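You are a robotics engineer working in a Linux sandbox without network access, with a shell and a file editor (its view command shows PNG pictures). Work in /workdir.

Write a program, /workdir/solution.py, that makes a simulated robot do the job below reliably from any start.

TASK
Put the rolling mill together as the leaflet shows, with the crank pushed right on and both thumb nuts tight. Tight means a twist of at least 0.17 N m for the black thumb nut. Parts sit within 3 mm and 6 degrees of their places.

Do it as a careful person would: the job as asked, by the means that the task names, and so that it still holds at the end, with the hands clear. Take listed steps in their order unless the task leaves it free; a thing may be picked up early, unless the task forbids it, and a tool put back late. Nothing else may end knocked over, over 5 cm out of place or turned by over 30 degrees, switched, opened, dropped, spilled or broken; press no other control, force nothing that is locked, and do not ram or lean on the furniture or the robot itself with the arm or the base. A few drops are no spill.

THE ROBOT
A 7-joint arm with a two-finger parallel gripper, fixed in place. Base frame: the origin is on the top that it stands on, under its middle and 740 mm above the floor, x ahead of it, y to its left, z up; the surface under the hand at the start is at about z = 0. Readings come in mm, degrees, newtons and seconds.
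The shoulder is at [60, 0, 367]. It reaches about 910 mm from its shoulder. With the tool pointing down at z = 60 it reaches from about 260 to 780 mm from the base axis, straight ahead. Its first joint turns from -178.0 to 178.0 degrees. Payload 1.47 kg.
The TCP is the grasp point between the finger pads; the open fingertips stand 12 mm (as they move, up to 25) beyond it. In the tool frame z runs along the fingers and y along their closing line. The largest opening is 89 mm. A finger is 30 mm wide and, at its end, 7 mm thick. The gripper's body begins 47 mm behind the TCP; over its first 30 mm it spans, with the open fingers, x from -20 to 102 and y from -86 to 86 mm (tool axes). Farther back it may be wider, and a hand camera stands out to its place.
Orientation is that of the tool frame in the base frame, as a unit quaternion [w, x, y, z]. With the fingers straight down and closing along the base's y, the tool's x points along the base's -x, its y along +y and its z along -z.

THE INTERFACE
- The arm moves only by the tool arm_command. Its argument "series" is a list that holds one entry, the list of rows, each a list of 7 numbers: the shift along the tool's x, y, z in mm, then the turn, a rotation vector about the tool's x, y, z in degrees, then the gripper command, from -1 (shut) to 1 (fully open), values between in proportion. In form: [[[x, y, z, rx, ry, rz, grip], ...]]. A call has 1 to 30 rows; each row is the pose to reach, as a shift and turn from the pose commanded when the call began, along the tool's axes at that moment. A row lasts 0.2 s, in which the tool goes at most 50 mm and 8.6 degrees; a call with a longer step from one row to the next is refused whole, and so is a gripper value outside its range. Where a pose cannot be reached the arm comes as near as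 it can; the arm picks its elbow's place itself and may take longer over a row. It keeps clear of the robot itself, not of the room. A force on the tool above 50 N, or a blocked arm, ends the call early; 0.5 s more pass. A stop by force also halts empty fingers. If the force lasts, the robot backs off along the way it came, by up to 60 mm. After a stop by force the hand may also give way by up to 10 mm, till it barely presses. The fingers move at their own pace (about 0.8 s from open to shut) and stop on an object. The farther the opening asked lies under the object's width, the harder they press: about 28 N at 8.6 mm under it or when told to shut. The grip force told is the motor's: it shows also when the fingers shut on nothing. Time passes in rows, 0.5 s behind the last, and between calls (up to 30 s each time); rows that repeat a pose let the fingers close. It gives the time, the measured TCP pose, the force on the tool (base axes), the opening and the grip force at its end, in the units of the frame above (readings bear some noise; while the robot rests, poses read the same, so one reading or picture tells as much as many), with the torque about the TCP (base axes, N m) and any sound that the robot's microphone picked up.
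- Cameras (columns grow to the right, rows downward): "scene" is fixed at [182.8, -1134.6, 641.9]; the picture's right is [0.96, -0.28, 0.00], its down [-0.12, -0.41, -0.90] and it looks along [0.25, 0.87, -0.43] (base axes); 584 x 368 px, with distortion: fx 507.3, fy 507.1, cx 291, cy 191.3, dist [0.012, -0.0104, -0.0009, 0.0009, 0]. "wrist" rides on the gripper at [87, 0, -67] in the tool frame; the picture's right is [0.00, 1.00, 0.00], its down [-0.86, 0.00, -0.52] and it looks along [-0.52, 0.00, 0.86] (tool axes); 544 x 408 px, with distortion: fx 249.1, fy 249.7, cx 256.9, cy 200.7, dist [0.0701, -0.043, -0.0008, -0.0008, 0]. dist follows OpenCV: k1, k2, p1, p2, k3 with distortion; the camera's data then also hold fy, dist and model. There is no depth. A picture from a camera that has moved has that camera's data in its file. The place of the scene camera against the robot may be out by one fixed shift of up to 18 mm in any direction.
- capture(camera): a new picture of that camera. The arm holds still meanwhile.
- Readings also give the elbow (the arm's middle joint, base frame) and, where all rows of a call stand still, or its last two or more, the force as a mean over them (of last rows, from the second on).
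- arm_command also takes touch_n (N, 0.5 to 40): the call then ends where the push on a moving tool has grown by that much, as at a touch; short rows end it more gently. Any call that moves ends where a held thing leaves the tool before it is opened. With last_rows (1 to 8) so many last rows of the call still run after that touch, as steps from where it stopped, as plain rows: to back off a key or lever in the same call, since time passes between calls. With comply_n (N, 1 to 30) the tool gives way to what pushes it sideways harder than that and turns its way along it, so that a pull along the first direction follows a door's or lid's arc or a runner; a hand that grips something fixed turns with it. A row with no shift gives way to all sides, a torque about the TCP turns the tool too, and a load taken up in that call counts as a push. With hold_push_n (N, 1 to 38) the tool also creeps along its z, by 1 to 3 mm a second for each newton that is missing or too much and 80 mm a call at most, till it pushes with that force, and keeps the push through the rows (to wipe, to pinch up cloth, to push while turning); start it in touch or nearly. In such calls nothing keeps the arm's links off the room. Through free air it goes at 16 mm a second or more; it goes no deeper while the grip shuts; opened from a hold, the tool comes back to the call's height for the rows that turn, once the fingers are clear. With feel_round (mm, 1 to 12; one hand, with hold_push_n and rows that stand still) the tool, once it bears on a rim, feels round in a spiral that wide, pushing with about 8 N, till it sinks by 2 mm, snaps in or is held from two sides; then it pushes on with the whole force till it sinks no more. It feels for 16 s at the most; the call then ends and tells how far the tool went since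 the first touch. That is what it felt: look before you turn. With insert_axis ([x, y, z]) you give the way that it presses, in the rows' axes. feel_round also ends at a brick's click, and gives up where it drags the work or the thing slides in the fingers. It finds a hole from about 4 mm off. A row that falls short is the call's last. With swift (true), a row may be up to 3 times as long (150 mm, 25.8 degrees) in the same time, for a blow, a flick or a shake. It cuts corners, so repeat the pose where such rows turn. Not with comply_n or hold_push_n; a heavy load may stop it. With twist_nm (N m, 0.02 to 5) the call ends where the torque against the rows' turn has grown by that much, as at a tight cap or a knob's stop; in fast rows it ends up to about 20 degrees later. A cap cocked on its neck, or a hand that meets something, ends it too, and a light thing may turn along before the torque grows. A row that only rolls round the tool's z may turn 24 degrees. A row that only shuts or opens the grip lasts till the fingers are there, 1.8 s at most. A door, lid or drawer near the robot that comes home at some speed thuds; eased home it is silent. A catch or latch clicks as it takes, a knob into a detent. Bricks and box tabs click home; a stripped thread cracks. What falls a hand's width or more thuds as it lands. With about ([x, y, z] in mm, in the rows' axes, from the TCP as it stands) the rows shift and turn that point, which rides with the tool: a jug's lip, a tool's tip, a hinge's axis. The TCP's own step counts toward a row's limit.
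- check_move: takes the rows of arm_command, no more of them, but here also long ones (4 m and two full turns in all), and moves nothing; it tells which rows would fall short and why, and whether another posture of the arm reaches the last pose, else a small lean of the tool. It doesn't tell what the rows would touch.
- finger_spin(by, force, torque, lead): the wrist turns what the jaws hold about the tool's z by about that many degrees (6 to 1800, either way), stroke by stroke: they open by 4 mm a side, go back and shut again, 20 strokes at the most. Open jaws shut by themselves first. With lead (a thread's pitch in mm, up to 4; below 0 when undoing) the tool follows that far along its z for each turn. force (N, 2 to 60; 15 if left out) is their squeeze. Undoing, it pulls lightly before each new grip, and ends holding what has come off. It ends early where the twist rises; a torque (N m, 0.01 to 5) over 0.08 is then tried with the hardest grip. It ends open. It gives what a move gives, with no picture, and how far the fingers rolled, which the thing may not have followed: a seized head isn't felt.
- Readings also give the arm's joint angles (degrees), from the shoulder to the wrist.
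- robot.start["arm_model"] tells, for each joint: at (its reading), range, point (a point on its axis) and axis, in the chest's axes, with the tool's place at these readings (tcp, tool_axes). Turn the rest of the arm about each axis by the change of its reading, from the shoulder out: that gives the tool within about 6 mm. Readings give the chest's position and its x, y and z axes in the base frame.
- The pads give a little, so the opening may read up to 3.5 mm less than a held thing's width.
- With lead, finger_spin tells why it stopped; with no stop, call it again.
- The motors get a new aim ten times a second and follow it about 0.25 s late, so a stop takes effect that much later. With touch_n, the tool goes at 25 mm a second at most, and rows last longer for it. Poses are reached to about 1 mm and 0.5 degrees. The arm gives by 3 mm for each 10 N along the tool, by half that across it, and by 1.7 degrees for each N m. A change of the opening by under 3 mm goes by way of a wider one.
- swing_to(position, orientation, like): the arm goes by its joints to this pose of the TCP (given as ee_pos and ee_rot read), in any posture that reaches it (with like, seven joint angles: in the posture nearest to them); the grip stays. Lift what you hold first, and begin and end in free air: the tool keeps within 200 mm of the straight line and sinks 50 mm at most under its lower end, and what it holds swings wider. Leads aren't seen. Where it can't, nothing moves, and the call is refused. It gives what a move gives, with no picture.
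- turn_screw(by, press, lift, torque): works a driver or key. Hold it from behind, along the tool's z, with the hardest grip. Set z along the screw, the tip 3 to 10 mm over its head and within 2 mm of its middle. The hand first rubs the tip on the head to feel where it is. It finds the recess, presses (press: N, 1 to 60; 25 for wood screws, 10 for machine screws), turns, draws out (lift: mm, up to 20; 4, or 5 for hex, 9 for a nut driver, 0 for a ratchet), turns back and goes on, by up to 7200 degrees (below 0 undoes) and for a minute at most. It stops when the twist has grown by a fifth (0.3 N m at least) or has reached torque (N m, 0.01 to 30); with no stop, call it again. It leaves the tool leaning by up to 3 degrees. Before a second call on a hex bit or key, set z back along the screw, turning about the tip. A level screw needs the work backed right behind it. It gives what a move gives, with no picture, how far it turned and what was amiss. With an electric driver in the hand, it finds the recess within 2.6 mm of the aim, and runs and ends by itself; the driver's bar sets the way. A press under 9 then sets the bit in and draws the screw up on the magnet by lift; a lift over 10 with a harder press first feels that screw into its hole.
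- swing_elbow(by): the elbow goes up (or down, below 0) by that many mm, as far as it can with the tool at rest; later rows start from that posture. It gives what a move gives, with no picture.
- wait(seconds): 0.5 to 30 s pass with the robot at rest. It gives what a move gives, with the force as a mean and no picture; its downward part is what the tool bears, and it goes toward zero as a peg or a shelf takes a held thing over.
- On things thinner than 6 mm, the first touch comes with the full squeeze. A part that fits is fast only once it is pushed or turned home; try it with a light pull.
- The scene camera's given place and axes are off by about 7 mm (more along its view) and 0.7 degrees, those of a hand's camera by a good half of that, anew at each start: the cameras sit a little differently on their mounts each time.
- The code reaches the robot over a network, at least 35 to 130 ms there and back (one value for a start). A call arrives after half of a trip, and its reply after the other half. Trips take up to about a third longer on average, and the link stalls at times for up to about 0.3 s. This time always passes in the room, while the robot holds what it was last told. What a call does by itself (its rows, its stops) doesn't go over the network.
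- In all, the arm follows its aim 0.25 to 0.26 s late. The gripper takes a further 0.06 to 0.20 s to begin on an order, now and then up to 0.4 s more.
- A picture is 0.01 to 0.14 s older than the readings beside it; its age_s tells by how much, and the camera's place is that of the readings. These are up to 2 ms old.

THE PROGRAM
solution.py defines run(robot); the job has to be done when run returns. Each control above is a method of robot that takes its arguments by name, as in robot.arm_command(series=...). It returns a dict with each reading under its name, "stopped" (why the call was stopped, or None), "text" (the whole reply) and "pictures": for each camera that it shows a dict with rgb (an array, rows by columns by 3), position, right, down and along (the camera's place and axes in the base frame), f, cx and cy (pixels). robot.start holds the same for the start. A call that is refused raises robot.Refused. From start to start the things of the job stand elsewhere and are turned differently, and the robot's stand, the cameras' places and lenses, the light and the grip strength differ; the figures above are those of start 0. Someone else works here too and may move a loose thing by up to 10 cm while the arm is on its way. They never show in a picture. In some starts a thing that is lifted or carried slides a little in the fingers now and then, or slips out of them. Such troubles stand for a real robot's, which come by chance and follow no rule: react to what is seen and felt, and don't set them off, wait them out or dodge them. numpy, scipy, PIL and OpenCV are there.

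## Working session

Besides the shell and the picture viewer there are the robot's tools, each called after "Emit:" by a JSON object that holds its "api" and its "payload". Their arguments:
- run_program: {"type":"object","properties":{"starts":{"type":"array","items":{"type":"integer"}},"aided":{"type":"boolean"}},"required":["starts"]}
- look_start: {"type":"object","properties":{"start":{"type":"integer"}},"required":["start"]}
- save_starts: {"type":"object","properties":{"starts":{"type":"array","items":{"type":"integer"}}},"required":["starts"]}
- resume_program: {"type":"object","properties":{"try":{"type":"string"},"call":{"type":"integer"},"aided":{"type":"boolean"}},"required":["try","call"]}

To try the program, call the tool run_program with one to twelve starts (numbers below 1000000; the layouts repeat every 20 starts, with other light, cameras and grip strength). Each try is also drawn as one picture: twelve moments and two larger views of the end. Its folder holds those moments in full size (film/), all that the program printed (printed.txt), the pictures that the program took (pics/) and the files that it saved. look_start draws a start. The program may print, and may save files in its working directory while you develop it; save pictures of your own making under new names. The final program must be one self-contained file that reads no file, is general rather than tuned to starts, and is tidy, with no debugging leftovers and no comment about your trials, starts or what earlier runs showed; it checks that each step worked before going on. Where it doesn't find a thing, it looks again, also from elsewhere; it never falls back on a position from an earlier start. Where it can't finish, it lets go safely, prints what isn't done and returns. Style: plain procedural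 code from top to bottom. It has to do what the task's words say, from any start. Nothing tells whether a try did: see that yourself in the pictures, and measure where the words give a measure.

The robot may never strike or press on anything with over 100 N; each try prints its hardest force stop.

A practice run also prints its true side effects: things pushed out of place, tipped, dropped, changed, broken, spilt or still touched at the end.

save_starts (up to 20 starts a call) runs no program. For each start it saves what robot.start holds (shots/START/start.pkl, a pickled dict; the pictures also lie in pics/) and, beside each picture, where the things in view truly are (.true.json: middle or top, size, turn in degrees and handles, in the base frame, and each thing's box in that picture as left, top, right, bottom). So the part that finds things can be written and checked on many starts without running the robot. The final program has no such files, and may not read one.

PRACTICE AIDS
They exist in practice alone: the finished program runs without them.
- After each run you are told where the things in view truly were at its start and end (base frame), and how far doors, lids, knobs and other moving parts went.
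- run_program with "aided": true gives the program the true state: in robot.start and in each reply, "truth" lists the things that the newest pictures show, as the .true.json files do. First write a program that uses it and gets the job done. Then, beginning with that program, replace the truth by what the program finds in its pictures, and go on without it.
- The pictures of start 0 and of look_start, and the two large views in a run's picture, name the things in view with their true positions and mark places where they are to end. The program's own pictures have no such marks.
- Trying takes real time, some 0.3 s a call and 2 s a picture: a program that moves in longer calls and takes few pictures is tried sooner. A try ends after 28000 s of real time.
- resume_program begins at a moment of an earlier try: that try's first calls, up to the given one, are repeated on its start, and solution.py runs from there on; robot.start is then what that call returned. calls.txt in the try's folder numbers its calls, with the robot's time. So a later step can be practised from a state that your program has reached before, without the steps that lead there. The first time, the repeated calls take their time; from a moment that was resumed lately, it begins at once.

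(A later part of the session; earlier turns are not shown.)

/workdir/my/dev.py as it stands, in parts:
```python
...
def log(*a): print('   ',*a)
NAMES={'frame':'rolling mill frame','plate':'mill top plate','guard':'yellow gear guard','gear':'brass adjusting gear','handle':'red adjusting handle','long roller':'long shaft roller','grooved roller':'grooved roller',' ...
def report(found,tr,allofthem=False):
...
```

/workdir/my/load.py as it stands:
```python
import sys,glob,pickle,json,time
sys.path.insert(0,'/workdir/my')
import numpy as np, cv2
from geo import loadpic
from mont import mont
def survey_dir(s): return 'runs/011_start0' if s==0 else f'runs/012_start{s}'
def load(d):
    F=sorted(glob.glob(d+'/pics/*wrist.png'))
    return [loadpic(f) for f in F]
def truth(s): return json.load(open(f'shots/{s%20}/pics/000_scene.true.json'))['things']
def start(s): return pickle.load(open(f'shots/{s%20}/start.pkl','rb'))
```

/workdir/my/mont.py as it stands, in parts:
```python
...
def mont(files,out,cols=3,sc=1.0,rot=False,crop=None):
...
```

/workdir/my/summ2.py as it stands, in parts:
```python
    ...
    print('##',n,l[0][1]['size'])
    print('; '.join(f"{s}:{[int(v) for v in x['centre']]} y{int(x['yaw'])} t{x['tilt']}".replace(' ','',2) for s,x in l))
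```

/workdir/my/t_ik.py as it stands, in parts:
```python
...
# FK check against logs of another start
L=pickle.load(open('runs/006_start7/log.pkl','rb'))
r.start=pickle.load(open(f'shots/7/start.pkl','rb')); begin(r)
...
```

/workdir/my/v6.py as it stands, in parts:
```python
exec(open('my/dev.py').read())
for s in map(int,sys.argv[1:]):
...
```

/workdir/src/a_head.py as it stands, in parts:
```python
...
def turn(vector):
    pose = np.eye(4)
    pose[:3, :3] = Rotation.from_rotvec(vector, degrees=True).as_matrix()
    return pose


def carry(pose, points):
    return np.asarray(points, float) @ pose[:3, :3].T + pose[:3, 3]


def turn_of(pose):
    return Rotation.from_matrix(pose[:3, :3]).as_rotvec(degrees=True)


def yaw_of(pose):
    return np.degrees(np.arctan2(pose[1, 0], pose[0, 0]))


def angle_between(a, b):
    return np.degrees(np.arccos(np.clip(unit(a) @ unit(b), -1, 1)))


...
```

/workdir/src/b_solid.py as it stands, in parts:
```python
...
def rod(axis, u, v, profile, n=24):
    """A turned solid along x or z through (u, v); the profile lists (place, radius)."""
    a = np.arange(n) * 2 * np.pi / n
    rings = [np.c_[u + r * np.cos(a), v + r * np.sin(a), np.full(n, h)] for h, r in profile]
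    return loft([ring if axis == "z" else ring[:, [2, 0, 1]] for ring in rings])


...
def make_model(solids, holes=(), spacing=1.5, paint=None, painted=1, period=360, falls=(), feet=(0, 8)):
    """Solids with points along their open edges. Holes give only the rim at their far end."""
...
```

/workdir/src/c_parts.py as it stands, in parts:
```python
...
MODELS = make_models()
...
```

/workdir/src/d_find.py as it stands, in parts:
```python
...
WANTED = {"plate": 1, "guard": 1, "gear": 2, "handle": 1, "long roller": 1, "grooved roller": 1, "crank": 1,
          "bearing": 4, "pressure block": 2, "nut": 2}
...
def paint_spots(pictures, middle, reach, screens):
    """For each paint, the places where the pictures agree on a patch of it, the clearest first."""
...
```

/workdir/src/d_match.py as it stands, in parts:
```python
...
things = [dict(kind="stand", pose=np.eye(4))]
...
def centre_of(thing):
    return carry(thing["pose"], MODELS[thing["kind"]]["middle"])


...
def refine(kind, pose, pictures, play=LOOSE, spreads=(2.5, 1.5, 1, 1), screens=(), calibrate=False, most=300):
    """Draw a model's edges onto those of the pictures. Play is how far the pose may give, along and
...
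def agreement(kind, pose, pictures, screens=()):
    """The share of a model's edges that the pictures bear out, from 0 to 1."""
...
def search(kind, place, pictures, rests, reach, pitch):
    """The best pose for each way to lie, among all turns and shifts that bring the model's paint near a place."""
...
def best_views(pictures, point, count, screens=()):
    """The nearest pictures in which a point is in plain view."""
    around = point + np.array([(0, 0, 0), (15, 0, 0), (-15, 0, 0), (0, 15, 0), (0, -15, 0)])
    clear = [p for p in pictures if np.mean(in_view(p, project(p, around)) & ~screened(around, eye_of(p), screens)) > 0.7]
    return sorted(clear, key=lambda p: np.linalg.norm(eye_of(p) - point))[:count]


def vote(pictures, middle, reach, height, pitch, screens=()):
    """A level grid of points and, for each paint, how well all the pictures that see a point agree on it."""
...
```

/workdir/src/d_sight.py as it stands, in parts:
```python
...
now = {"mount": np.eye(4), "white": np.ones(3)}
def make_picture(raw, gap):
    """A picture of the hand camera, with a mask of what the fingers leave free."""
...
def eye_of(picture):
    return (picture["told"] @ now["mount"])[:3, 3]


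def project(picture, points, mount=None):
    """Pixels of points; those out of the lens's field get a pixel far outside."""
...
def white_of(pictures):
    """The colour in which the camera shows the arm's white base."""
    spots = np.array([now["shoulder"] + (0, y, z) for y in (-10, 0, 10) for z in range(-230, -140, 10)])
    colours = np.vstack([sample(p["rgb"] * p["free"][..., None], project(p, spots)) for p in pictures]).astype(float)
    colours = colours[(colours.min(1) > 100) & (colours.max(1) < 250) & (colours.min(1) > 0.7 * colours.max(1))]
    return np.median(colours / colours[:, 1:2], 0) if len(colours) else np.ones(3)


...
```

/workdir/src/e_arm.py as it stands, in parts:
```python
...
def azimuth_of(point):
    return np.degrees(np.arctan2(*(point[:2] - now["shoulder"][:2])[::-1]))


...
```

View /workdir/start0/pics/000_scene.png

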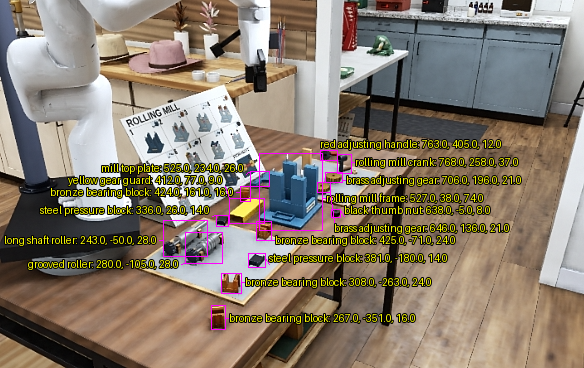

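```bash
cd /workdir; cat > my/i13.py <<'E'
exec(open('my/dev.py').read())
for s in (10,16):
    d=f'runs/013_start{s}'; L=pickle.load(open(d+'/log.pkl','rb'))
    print(s, 'mount',L['mount'][:3,3].round(2),turn_of(L['mount']).round(2), len(load(d)))
    tr=truth(s)
    report([t for t in L['things'] if t['kind'] in WANTED],tr,True)
    f=[t for t in L['things'] if t['kind']=='frame'][0]
    x=[x for x in tr if 'frame' in x['name']][0]
    print(centre_of(f).round(1),yaw_of(f['pose']),x['centre'],x['yaw'])
    print([ (k,p[:3,3].round()) for k,p in L['shots']])
print(truth(10)[0])
E
export OMP_NUM_THREADS=1 OPENBLAS_NUM_THREADS=1; python3 my/i13.py; cat runs/013_start10/printed.txt; ls runs/013_start10 runs/013_start10/film
```

```text
10 mount [3.41 2.03 6.42] [-0.22 -0.19  0.51] 40
   BAD  nut [727. 104.   7.] m=0.78 e=0.78 p=0.59 c=0.59 tilt 3 | black thumb nut d=64.9 tilt 90
   ok   plate [562. 288.  27.] m=0.73 e=0.73 p=0.70 c=0.41 tilt 0 | mill top plate d=0.9 tilt 0
   ok   guard [ 254. -254.   62.] m=0.71 e=0.79 p=0.33 c=0.39 tilt 1 | yellow gear guard d=0.5 tilt 0
   ok   handle [763. 321.  35.] m=0.71 e=0.71 p=0.56 c=0.54 tilt 1 | red adjusting handle d=1.3 tilt 0
   ok   pressure block [325.   4.  14.] m=0.70 e=0.70 p=0.94 c=0.50 tilt 3 | steel pressure block d=0.6 tilt 0
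   ok   bearing [268.  80.  23.] m=0.67 e=0.67 p=0.97 c=0.43 tilt 1 | bronze bearing block d=0.8 tilt 0
   ok   gear [620. 190.  21.] m=0.64 e=0.64 p=0.67 c=0.50 tilt 1 | brass adjusting gear d=0.7 tilt 0
   BAD  nut [679.  62.   7.] m=0.62 e=0.62 p=0.60 c=0.51 tilt 45 | black thumb nut d=8.3 tilt 90
   ok   crank [665. 364.  38.] m=0.60 e=0.60 p=0.46 c=0.41 tilt 0 | rolling mill crank d=1.7 tilt 0
   ok   long roller [218. -30.  27.] m=0.60 e=0.60 p=0.84 c=0.32 tilt 1 | long shaft roller d=0.9 tilt 11
   ok   grooved roller [254. -86.  27.] m=0.55 e=0.55 p=0.92 c=0.20 tilt 6 | grooved roller d=1.0 tilt 11
   ok   pressure block [444. -14.   6.] m=0.55 e=0.72 p=0.24 c=0.41 tilt 0 | steel pressure block d=0.8 tilt 0
   BAD  gear [682. 254.  14.] m=0.35 e=0.37 p=0.36 c=0.37 tilt 27 | brass adjusting gear d=8.7 tilt 0
   
   MISSED bronze bearing block [445.0, -178.0, 19.0] 23
   MISSED bronze bearing block [610.0, 70.0, 16.0] 0
   MISSED bronze bearing block [508.0, 54.0, 16.0] 0
   MISSED brass adjusting gear [682.0, 249.0, 21.0] 0
   MISSED black thumb nut [674.0, 67.0, 12.0] 90
[442.4 137.7  74.2] -141.63568668354267 [442.0, 138.0, 74.0] -142.0
[('guard', array([ 253., -253.,    8.])), ('grooved roller', array([259., -82.,  27.])), ('long roller', array([213., -36.,  28.])), ('pressure block', array([444., -14.,   0.])), ('nut', array([683.,  58.,   2.])), ('bearing', array([268.,  80.,   8.])), ('gear', array([684., 253.,  10.])), ('handle', array([763., 321.,   9.])), ('crank', array([677., 362.,  56.]))]
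16 mount [ 1.47 -0.84  0.26] [-0.02 -0.2   0.2 ] 38
   ok   guard [ 155. -225.   14.] m=0.77 e=0.77 p=0.72 c=0.38 tilt 90 | yellow gear guard d=0.6 tilt 90
   ok   nut [721. -48.   7.] m=0.75 e=0.75 p=0.47 c=0.55 tilt 5 | black thumb nut d=1.2 tilt 0
   ok   plate [561. 154.  28.] m=0.72 e=0.72 p=0.90 c=0.44 tilt 0 | mill top plate d=0.9 tilt 0
   BAD  nut [765.  75.  15.] m=0.69 e=0.69 p=0.75 c=0.55 tilt 3 | red adjusting handle d=65.5 tilt 0
   ok   gear [721. 134.  21.] m=0.68 e=0.68 p=0.44 c=0.62 tilt 1 | brass adjusting gear d=0.4 tilt 0
   ok   gear [660.  74.  21.] m=0.67 e=0.67 p=0.41 c=0.55 tilt 1 | brass adjusting gear d=0.6 tilt 0
   ok   bearing [604. -84.  15.] m=0.66 e=0.66 p=0.43 c=0.31 tilt 1 | bronze bearing block d=1.5 tilt 0
   ok   bearing [668. -64.  16.] m=0.64 e=0.64 p=0.44 c=0.24 tilt 0 | bronze bearing block d=0.3 tilt 0
   ok   pressure block [ 452. -274.   11.] m=0.64 e=0.64 p=0.78 c=0.40 tilt 14 | steel pressure block d=0.9 tilt 17
   ok   pressure block [303. -20.  14.] m=0.64 e=0.64 p=0.97 c=0.39 tilt 2 | steel pressure block d=0.7 tilt 0
   ok   handle [789.  16.  26.] m=0.63 e=0.63 p=0.65 c=0.46 tilt 2 | red adjusting handle d=1.1 tilt 0
   ok   bearing [ 281. -398.   12.] m=0.63 e=0.63 p=0.52 c=0.45 tilt 88 | bronze bearing block d=1.1 tilt 90
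   ok   crank [715. 290.  36.] m=0.58 e=0.58 p=0.74 c=0.52 tilt 2 | rolling mill crank d=1.7 tilt 0
   BAD  long roller [ 294. -164.   27.] m=0.51 e=0.51 p=0.89 c=0.34 tilt 4 | grooved roller d=14.1 tilt 11
   ok   bearing [ 276. -434.   13.] m=0.44 e=0.44 p=0.57 c=0.28 tilt 78 | bronze bearing block d=3.1 tilt 0
   
   MISSED long shaft roller [249.0, -119.0, 28.0] 11
   MISSED grooved roller [285.0, -175.0, 28.0] 11
[486.8 -31.8  74.2] 146.84902266567946 [488.0, -32.0, 74.0] 147.0
[('guard', array([ 201., -253.,   14.])), ('bearing', array([ 287., -424.,   10.])), ('bearing', array([ 295., -390.,   12.])), ('long roller', array([ 289., -170.,   27.])), ('pressure block', array([ 451., -273.,    5.])), ('nut', array([721., -48.,  -1.])), ('handle', array([789.,  17.,   0.])), ('crank', array([720., 279.,  54.]))]
{'name': 'rolling mill frame', 'centre': [442.0, 138.0, 74.0], 'size': [146.0, 124.0, 148.0], 'yaw': -142.0, 'tilt': 0, 'foot_top_z': [0.0, 148.0], 'box': [225, 184, 318, 277]}
SWING [ 41.6 177.5] [  76.  -56.  -50.  126.  -39.   96. -143.] [ -3. -35.   0. 136.   0.  79.   0.]
SWING [0.9 0.4] [ 57.  47.  61.  70. -40.  84. -70.] [ 93.  33.   0.  72.   0.  75. -90.]
SWING [1.1 0.3] [  83.  -14.  -57.  142.  -16.   47. -102.] [  26.   -8.    0.  143.    0.   45. -114.]
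SWING [2.3 0.2] [-19.  91.  60.  55.  -2.  46. -96.] [   3.   77.    7.   51.   63.   60. -118.]
SWING [6.1 0.5] [ 39.  64. -15.  49.  15.  68. -94.] [ 32.  63.   0.  50.   0.  67. -89.]
16.611831305
runs/013_start10:
calls.txt
film
film.png
log.pkl
pics
printed.txt
solution.py

runs/013_start10/film:
00_0s.png
01_12s.png
02_26s.png
03_33s.png
04_45s.png
05_61s.png
06_87s.png
07_99s.png
08_114s.png
09_121s.png
10_137s.png
11_146s.png
```

```bash
cd /workdir; cat my/mont.py; cat > my/i13b.py <<'E'
exec(open('my/dev.py').read())
s=int(sys.argv[1])
d=f'runs/013_start{s}'; L=pickle.load(open(d+'/log.pkl','rb')); now['mount']=L['mount']
P=[make_picture(p,88.8) for p in load(d)]
print(white_of(P[:2]), white_of(P))
ims=[p['rgb'][::2,::2,::-1] for p in P[:24]]
cv2.imwrite('my/t.png',np.vstack([np.hstack(ims[i:i+6]) for i in range(0,24,6)]))
E
export OMP_NUM_THREADS=1 OPENBLAS_NUM_THREADS=1; python3 my/i13b.py 10
```

```text
import sys,cv2,numpy as np
def mont(files,out,cols=3,sc=1.0,rot=False,crop=None):
    ims=[]
    for f in files:
        i=cv2.imread(f) if isinstance(f,str) else f
        if crop: i=i[crop[1]:crop[3],crop[0]:crop[2]]
        if rot: i=i[::-1,::-1]
        i=cv2.resize(i,None,fx=sc,fy=sc,interpolation=cv2.INTER_CUBIC if sc>1 else cv2.INTER_AREA)
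        if isinstance(f,str): cv2.putText(i,f.split('/')[-1][:-4],(4,14),0,.45,(0,255,0),1)
        ims.append(i)
    h=max(i.shape[0] for i in ims);w=max(i.shape[1] for i in ims)
    rows=(len(ims)+cols-1)//cols
    M=np.zeros((rows*h,cols*w,3),np.uint8)
    for k,i in enumerate(ims): M[k//cols*h:k//cols*h+i.shape[0],k%cols*w:k%cols*w+i.shape[1]]=i
    cv2.imwrite(out,M)
if __name__=='__main__':
    cols=int(sys.argv[1]); sc=float(sys.argv[2]); rot=sys.argv[3]=='r'
    mont(sys.argv[4:],'my/t.png',cols,sc,rot)
[1.00671141 1.         0.96794872] [1.00671141 1.         0.96794872]
```

View /workdir/my/t.png

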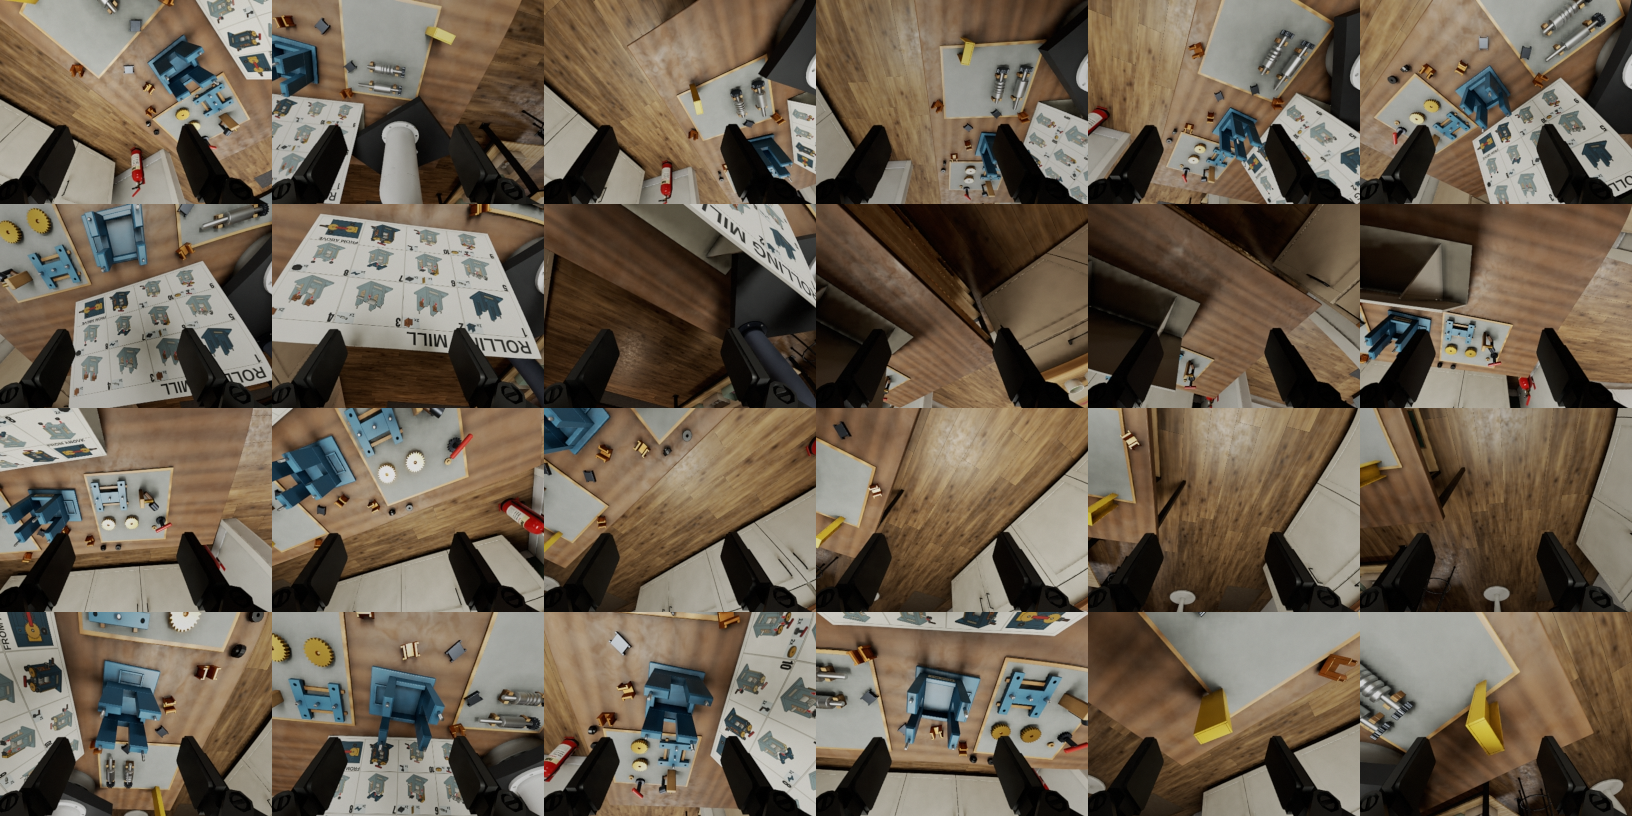

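```bash
cd /workdir; cat > my/i13c.py <<'E'
exec(open('my/dev.py').read())
s=int(sys.argv[1])
d=f'runs/013_start{s}'; L=pickle.load(open(d+'/log.pkl','rb')); now['mount']=L['mount']
P=[make_picture(p,88.8) for p in load(d)]; now['white']=white_of(P[:2]); P=P[1:22]
things[:]=[t for t in L['things'] if t['kind'] not in WANTED]
frame=things[1]
screens = [t for t in things if t["kind"] in ("frame", "easel", "stand")]
spots=paint_spots(P,centre_of(frame),560,screens)
tr=truth(s)
for k in ('bronze','dark','yellow'):
    print(k)
    for v,p in spots[k][:16]:
        dd,x=min(((np.linalg.norm(p[:2]-x['centre'][:2]),x['name']) for x in tr))
        print('  ',round(v,2),p.round(),x if dd<30 else '')
g,v=vote(P,centre_of(frame),560,12,2,screens)
im=np.dstack([v[...,5],v[...,2],v[...,4]])
cv2.imwrite('my/t.png',np.hstack([(im[::-1,::-1]*255).astype(np.uint8), (v[::-1,::-1][...,[1,0,3]]*255).astype(np.uint8)]))
E
export OMP_NUM_THREADS=1 OPENBLAS_NUM_THREADS=1; python3 my/i13c.py 10
```

```text
bronze
   0.93 [-78. 414.  12.] 
   0.93 [-118.  410.   50.] 
   0.89 [270.  86.  12.] bronze bearing block
   0.83 [  6. 674.  50.] 
   0.83 [-10. 698.  28.] 
   0.79 [122. 658.  50.] 
   0.76 [ 14. 610.  50.] 
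   0.74 [-10. 642.  12.] 
   0.74 [194. 678.  12.] 
   0.73 [162. 350.  12.] 
   0.68 [162. 682.  50.] 
   0.67 [ 442. -166.   12.] bronze bearing block
   0.65 [-118.  462.   28.] 
   0.65 [ 38. 562.  50.] 
   0.64 [ 14. 558.  50.] 
   0.64 [-42. 454.  12.] 
dark
   0.91 [762. 318.  12.] red adjusting handle
   0.88 [326.  -2.  12.] steel pressure block
   0.66 [ 222. -130.   28.] 
   0.64 [174. -82.  28.] 
   0.47 [354. 266.  50.] 
   0.43 [726. 102.  12.] 
   0.42 [422. 330.  28.] 
   0.38 [622. 374.  12.] 
   0.38 [686. 366.  50.] rolling mill crank
   0.38 [674.  66.  12.] black thumb nut
   0.29 [554. 346.  12.] 
   0.26 [450. -10.  12.] steel pressure block
   0.23 [658. 262.  12.] brass adjusting gear
   0.22 [102.  78.  28.] 
   0.22 [250. -62.  12.] grooved roller
   0.21 [234. -82.  12.] grooved roller
yellow
   0.28 [ 266. -242.   50.] yellow gear guard
   0.2 [626. 190.  12.] brass adjusting gear
   0.15 [410. 330.  50.] 
   0.13 [674. 250.  28.] brass adjusting gear
```

View /workdir/my/t.png

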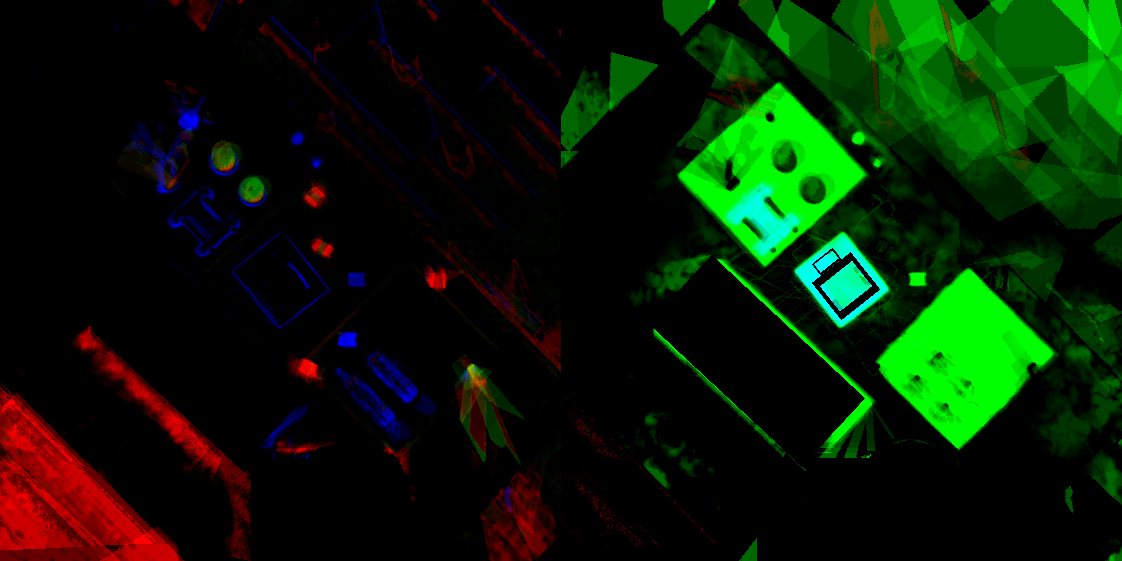

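```bash
cd /workdir; cat > my/i13d.py <<'E'
exec(open('my/dev.py').read())
ims=[]
for s,kinds in ((10,('nut','crank','long roller','grooved roller')),(16,('nut','crank','long roller','handle'))):
    d=f'runs/013_start{s}'; L=pickle.load(open(d+'/log.pkl','rb')); now['mount']=L['mount']
    P=[make_picture(p,88.8) for p in load(d)]; now['white']=white_of(P[:2]); C=P[22:]
    for i,(k,T) in enumerate(L['shots']):
        if k not in kinds: continue
        for p in C[2*i:2*i+2]:
            c=project(p,carry(T,MODELS[k]['middle'])); r=int(MODELS[k]['radius']*1.15*250/np.linalg.norm(eye_of(p)-T[:3,3]))+8
            M=np.array([[200/r,0,200-c[0]*200/r],[0,200/r,200-c[1]*200/r]])
            im=cv2.warpAffine(p['rgb'][...,::-1],M,(400,400),flags=cv2.INTER_CUBIC)
            ims.append(((im/255.)**.7*255).astype(np.uint8)[::-1,::-1])
mont(ims,'my/t.png',4)
E
export OMP_NUM_THREADS=1 OPENBLAS_NUM_THREADS=1; python3 my/i13d.py
```

```text
(no output)
```

View /workdir/my/t.png

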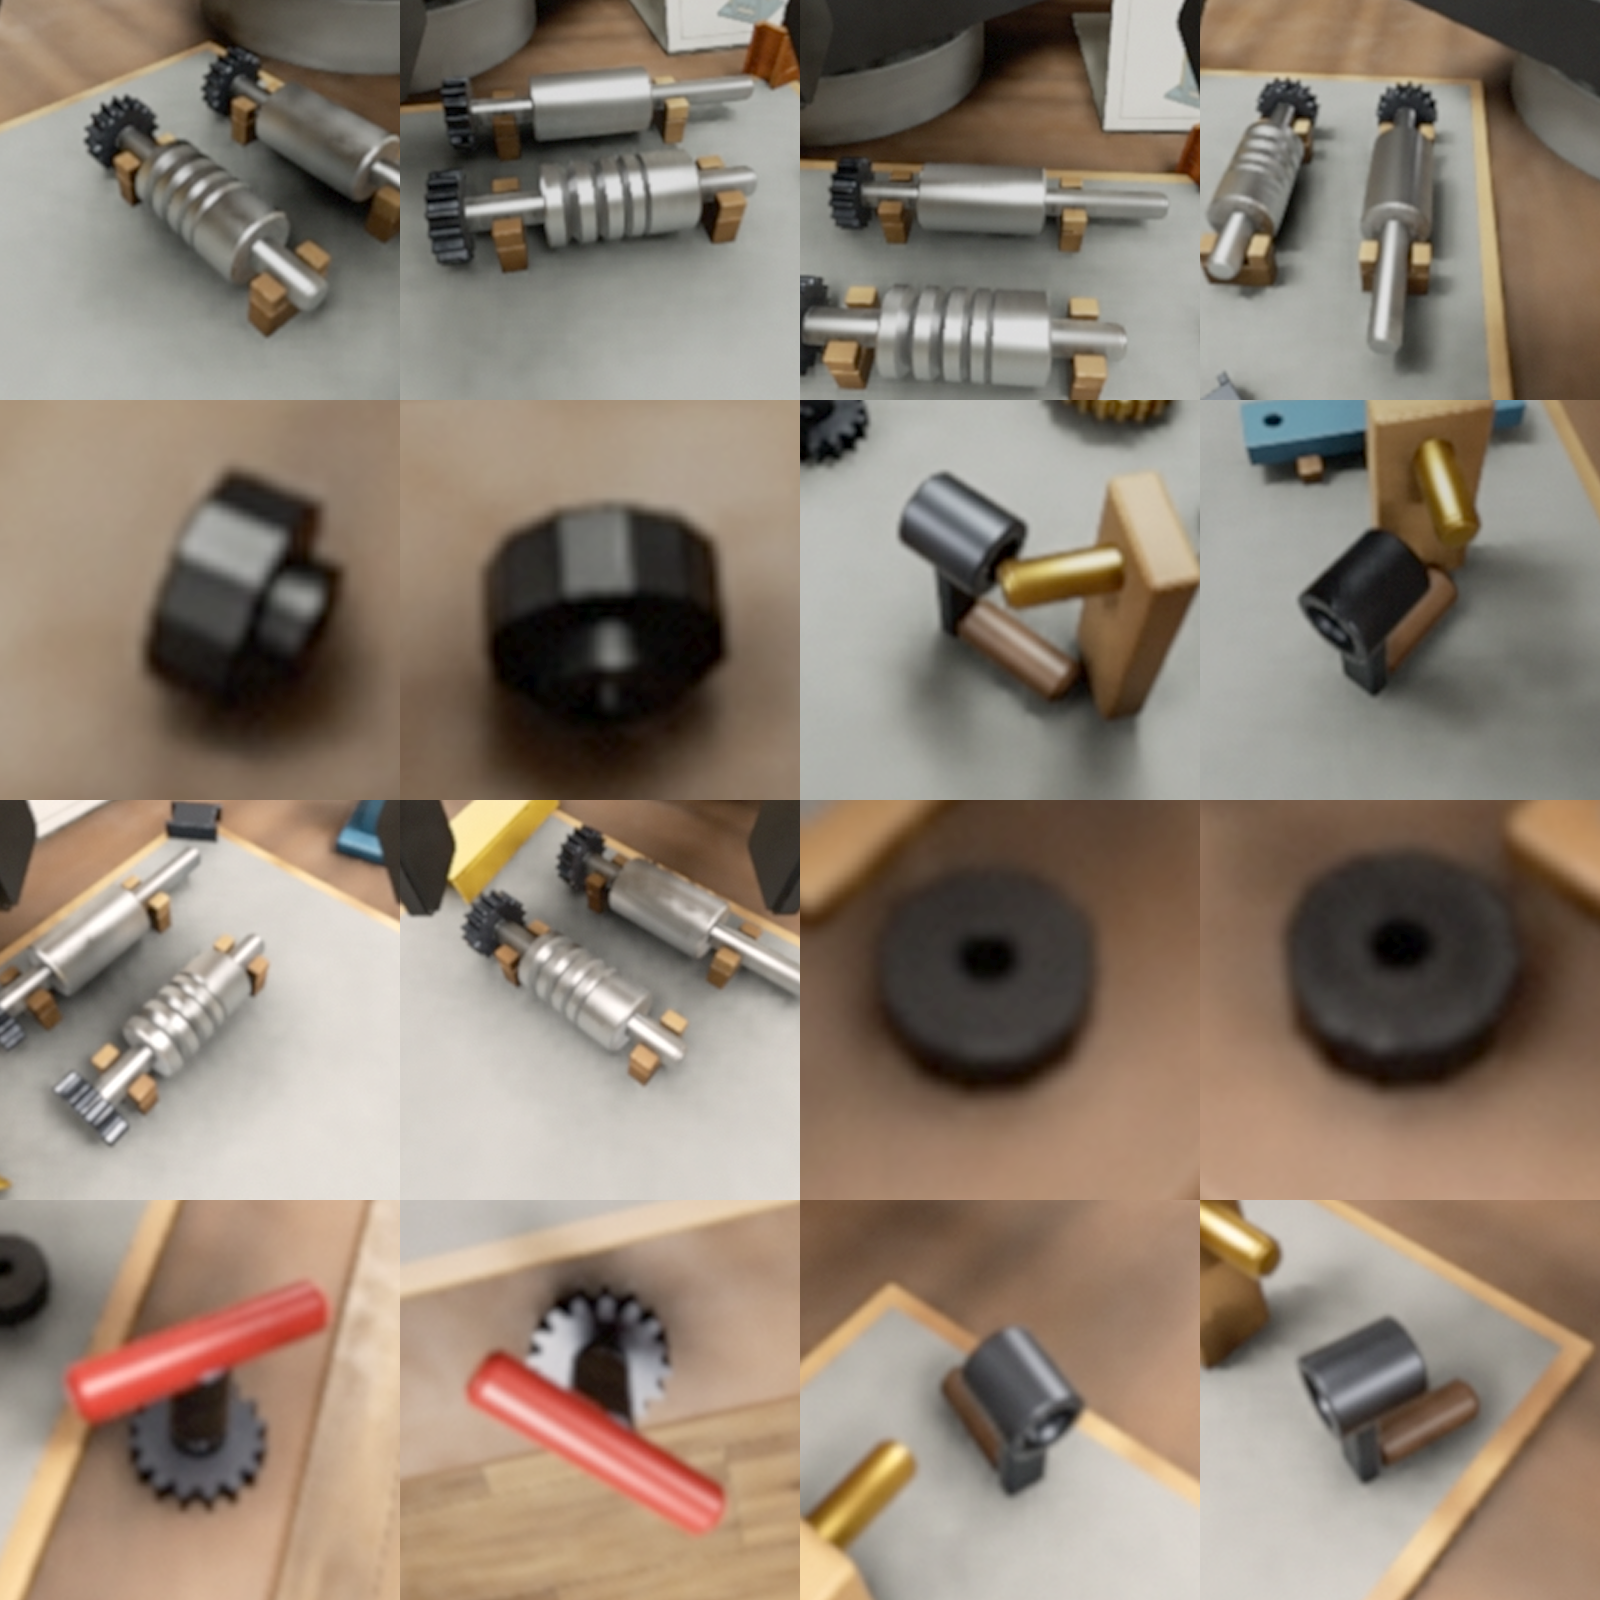

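```bash
cd /workdir; cat > my/i13e.py <<'E'
exec(open('my/dev.py').read())
for s in range(20):
    if s==17: continue
    tr=truth(s); o=[]
    for k in ('frame','crank','handle','nut','gear','plate','guard','long roller'):
        for x in tr:
            if x['name']==NAMES[k]:
                c=np.array(x['centre']); az=azimuth_of(c)
                o.append(f"{k[:2]} r{np.hypot(c[0]-60,c[1]):.0f} z{c[2]:.0f}"+(f" y{(x['yaw']-az+180)%360-180:.0f}" if k in('frame','crank','handle') else '')+(f" t{x['tilt']}" if x['tilt'] and k!='long roller' else ''))
    print(s,' | '.join(o))
s=10
d=f'runs/013_start{s}'; L=pickle.load(open(d+'/log.pkl','rb')); now['mount']=L['mount']
P=[make_picture(p,88.8) for p in load(d)]; now['white']=white_of(P[:2]); C=P[22:]
i=[k for k,_ in L['shots']].index('nut'); V=C[2*i:2*i+2]+best_views(P[:22],np.array([674,67,12.]),2)
res=[]
for rb in (5,5.5,6,6.5,7,7.5):
  for hb in (4,5,6):
    for H in (14,15,16):
        MODELS['nut']=make_model([rod("z", 0, 0, [(hb, 12.3), (H, 12.3)]), rod("z", 0, 0, [(0, rb), (hb, rb)])],[rod("z", 0, 0, [(5, 3), (H, 3)], 12)],spacing=1,paint='dark',period=0,falls=[turn(X*90)])
        if not res: T0=search('nut',np.array([674,67,12.]),V,[turn(X*90)],6,1.5)[0][1]
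        T=refine('nut',T0,V); res.append((round(agreement('nut',T,V),3),rb,hb,H,carry(T,[0,0,H/2]).round(1).tolist(),round(angle_between(T[:3,2],Z))))
for r in sorted(res)[::-1][:6]: print(r)
print([x for x in truth(10) if 'nut' in x['name']],[x for x in truth(16) if 'nut' in x['name']])
E
export OMP_NUM_THREADS=1 OPENBLAS_NUM_THREADS=1; python3 my/i13e.py
```

```text
0 fr r469 z74 y43 | cr r754 z37 y1 | ha r811 z12 y112 t102 | nu r578 z8 | ge r602 z21 | ge r675 z21 | pl r521 z26 t11 | gu r360 z9 t90 | lo r190 z28
1 fr r379 z74 y-63 | cr r800 z37 y132 | ha r736 z26 y-172 | nu r710 z16 | ge r647 z21 | ge r726 z21 | pl r598 z28 | gu r346 z62 | lo r194 z28
2 fr r468 z74 y41 | cr r820 z37 y101 | ha r701 z26 y98 | nu r708 z16 | ge r686 z21 | ge r760 z21 | pl r614 z28 | gu r407 z54 | lo r273 z28
3 fr r456 z74 y46 | cr r765 z23 y-107 t81 | ha r592 z26 y52 | nu r612 z8 | ge r646 z21 | ge r717 z21 | pl r811 z20 | gu r491 z54 | lo r250 z28
4 fr r526 z74 y-28 | cr r686 z37 y77 | ha r454 z12 y133 t102 | nu r710 z8 | ge r618 z21 | ge r692 z21 | pl r590 z28 | gu r463 z54 | lo r192 z28
5 fr r459 z74 y68 | cr r687 z37 y165 | ha r717 z34 y21 | nu r613 z16 | ge r539 z21 | ge r621 z21 | pl r363 z12 | gu r208 z13 t90 | lo r140 z28
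6 fr r408 z74 y33 | cr r781 z37 y-75 | ha r722 z26 y141 | nu r536 z8 | ge r661 z21 | ge r741 z21 | pl r654 z28 | gu r410 z54 | lo r194 z28
7 fr r506 z74 y123 | cr r825 z37 y-106 | ha r788 z34 y-109 | nu r624 z8 | ge r695 z21 | ge r763 z21 | pl r623 z28 | gu r367 z54 | lo r283 z28
8 fr r371 z74 y-174 | cr r771 z37 y-44 | ha r785 z34 y-136 | nu r683 z8 | ge r591 z21 | ge r667 z21 | pl r464 z12 | gu r538 z54 | lo r162 z28
9 fr r418 z74 y-107 | cr r749 z37 y-174 | ha r523 z26 y-162 | nu r786 z8 | ge r618 z21 | ge r692 z21 | pl r721 z20 | gu r434 z62 | lo r205 z28
10 fr r406 z74 y-162 | cr r706 z37 y140 | ha r772 z34 y51 | nu r618 z12 t90 | ge r592 z21 | ge r670 z21 | pl r578 z28 | gu r320 z62 | lo r162 z28
11 fr r422 z74 y47 | cr r727 z37 y62 | ha r753 z34 y53 | nu r584 z8 | ge r606 z21 | ge r674 z21 | pl r519 z28 | gu r329 z54 | lo r239 z28
12 fr r456 z74 y19 | cr r816 z37 y9 | ha r758 z26 y-84 | nu r592 z16 | ge r649 z21 | ge r726 z21 | pl r596 z16 t5 | gu r318 z54 | lo r213 z28
13 fr r423 z74 y15 | cr r753 z37 y119 | ha r585 z42 y-36 | nu r641 z8 | ge r646 z21 | ge r717 z21 | pl r698 z19 t6 | gu r510 z54 | lo r240 z28
14 fr r440 z74 y142 | cr r751 z37 y42 | ha r651 z26 y3 | nu r690 z8 | ge r646 z21 | ge r723 z21 | pl r616 z28 | gu r340 z62 | lo r199 z28
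15 fr r428 z74 y-81 | cr r788 z37 y2 | ha r692 z26 y-76 | nu r727 z10 t49 | ge r647 z21 | ge r717 z21 | pl r667 z27 t5 | gu r513 z54 | lo r192 z28
16 fr r429 z74 y151 | cr r717 z37 y91 | ha r730 z26 y175 | nu r662 z8 | ge r606 z21 | ge r674 z21 | pl r525 z28 | gu r243 z14 t90 | lo r223 z28
18 fr r490 z74 y30 | cr r666 z37 y-37 | ha r797 z34 y77 | nu r603 z8 | ge r651 z21 | ge r719 z21 | pl r608 z28 | gu r380 z19 t81 | lo r250 z28
19 fr r450 z74 y56 | cr r684 z23 y-130 t81 | ha r843 z34 y-65 | nu r593 z8 | ge r633 z21 | ge r707 z21 | pl r570 z28 | gu r501 z54 | lo r186 z28
(np.float64(0.63), 5.5, 5, 14, [675.0, 67.3, 11.3], 90)
(np.float64(0.63), 5, 6, 15, [674.8, 67.6, 11.1], 89)
(np.float64(0.628), 5.5, 6, 15, [674.8, 67.6, 11.1], 89)
(np.float64(0.626), 5.5, 5, 15, [675.1, 67.1, 11.0], 90)
(np.float64(0.624), 5, 5, 14, [675.0, 67.3, 11.3], 90)
(np.float64(0.619), 6.5, 5, 15, [675.1, 67.2, 11.2], 90)
[{'name': 'black thumb nut', 'centre': [674.0, 67.0, 12.0], 'size': [25.0, 25.0, 15.0], 'yaw': -142.0, 'tilt': 90, 'foot_top_z': [-5.0, 28.0], 'box': [386, 260, 400, 274]}] [{'name': 'black thumb nut', 'centre': [720.0, -48.0, 8.0], 'size': [25.0, 25.0, 15.0], 'yaw': 106.0, 'tilt': 0, 'foot_top_z': [0.0, 15.0], 'box': [402, 181, 414, 190]}]
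```

```bash
cd /workdir
python3 - <<'E'
import pickle,numpy as np
s=pickle.load(open('/workdir/shots/0/start.pkl','rb'))
print(s['arm_model']['range']); print(s['text'][:1500])
E
cat runs/013_start10/calls.txt | head -12
```

```text
[[-175.0, 175.0], [-116.0, 118.0], [-175.0, 175.0], [-3.0, 181.0], [-175.0, 175.0], [-95.0, 178.0], [-175.0, 175.0]]
clock: 0.0
ee_pos: [451.0, 103.4, 347.9]
ee_rot: [0.0, 0.0, 1.0, 0.0]
ft_force: [-0.9, -0.5, -0.5]
ft_torque: [0.04, -0.03, 0.0]
finger_gap: 88.8
gripper_force: 0.0
joint angles: [94.3, -39.6, -64.3, 124.9, -36.0, 77.6, -134.8]
elbow: [123.2, -165.6, 607.7]
chest position: [-0.3, -0.1, 366.9]
chest axes: [[1.0, 0.0, 0.0], [0.0, 1.0, 0.0], [0.0, 0.0, 1.0]]
1 1.0 s arm_command
2 4.6 s swing_to
3 6.4 s arm_command
4 6.5 s capture
5 10.6 s arm_command
6 10.7 s capture
7 12.1 s arm_command
8 12.2 s capture
9 13.7 s arm_command
10 13.8 s capture
11 16.0 s arm_command
12 16.1 s capture
```

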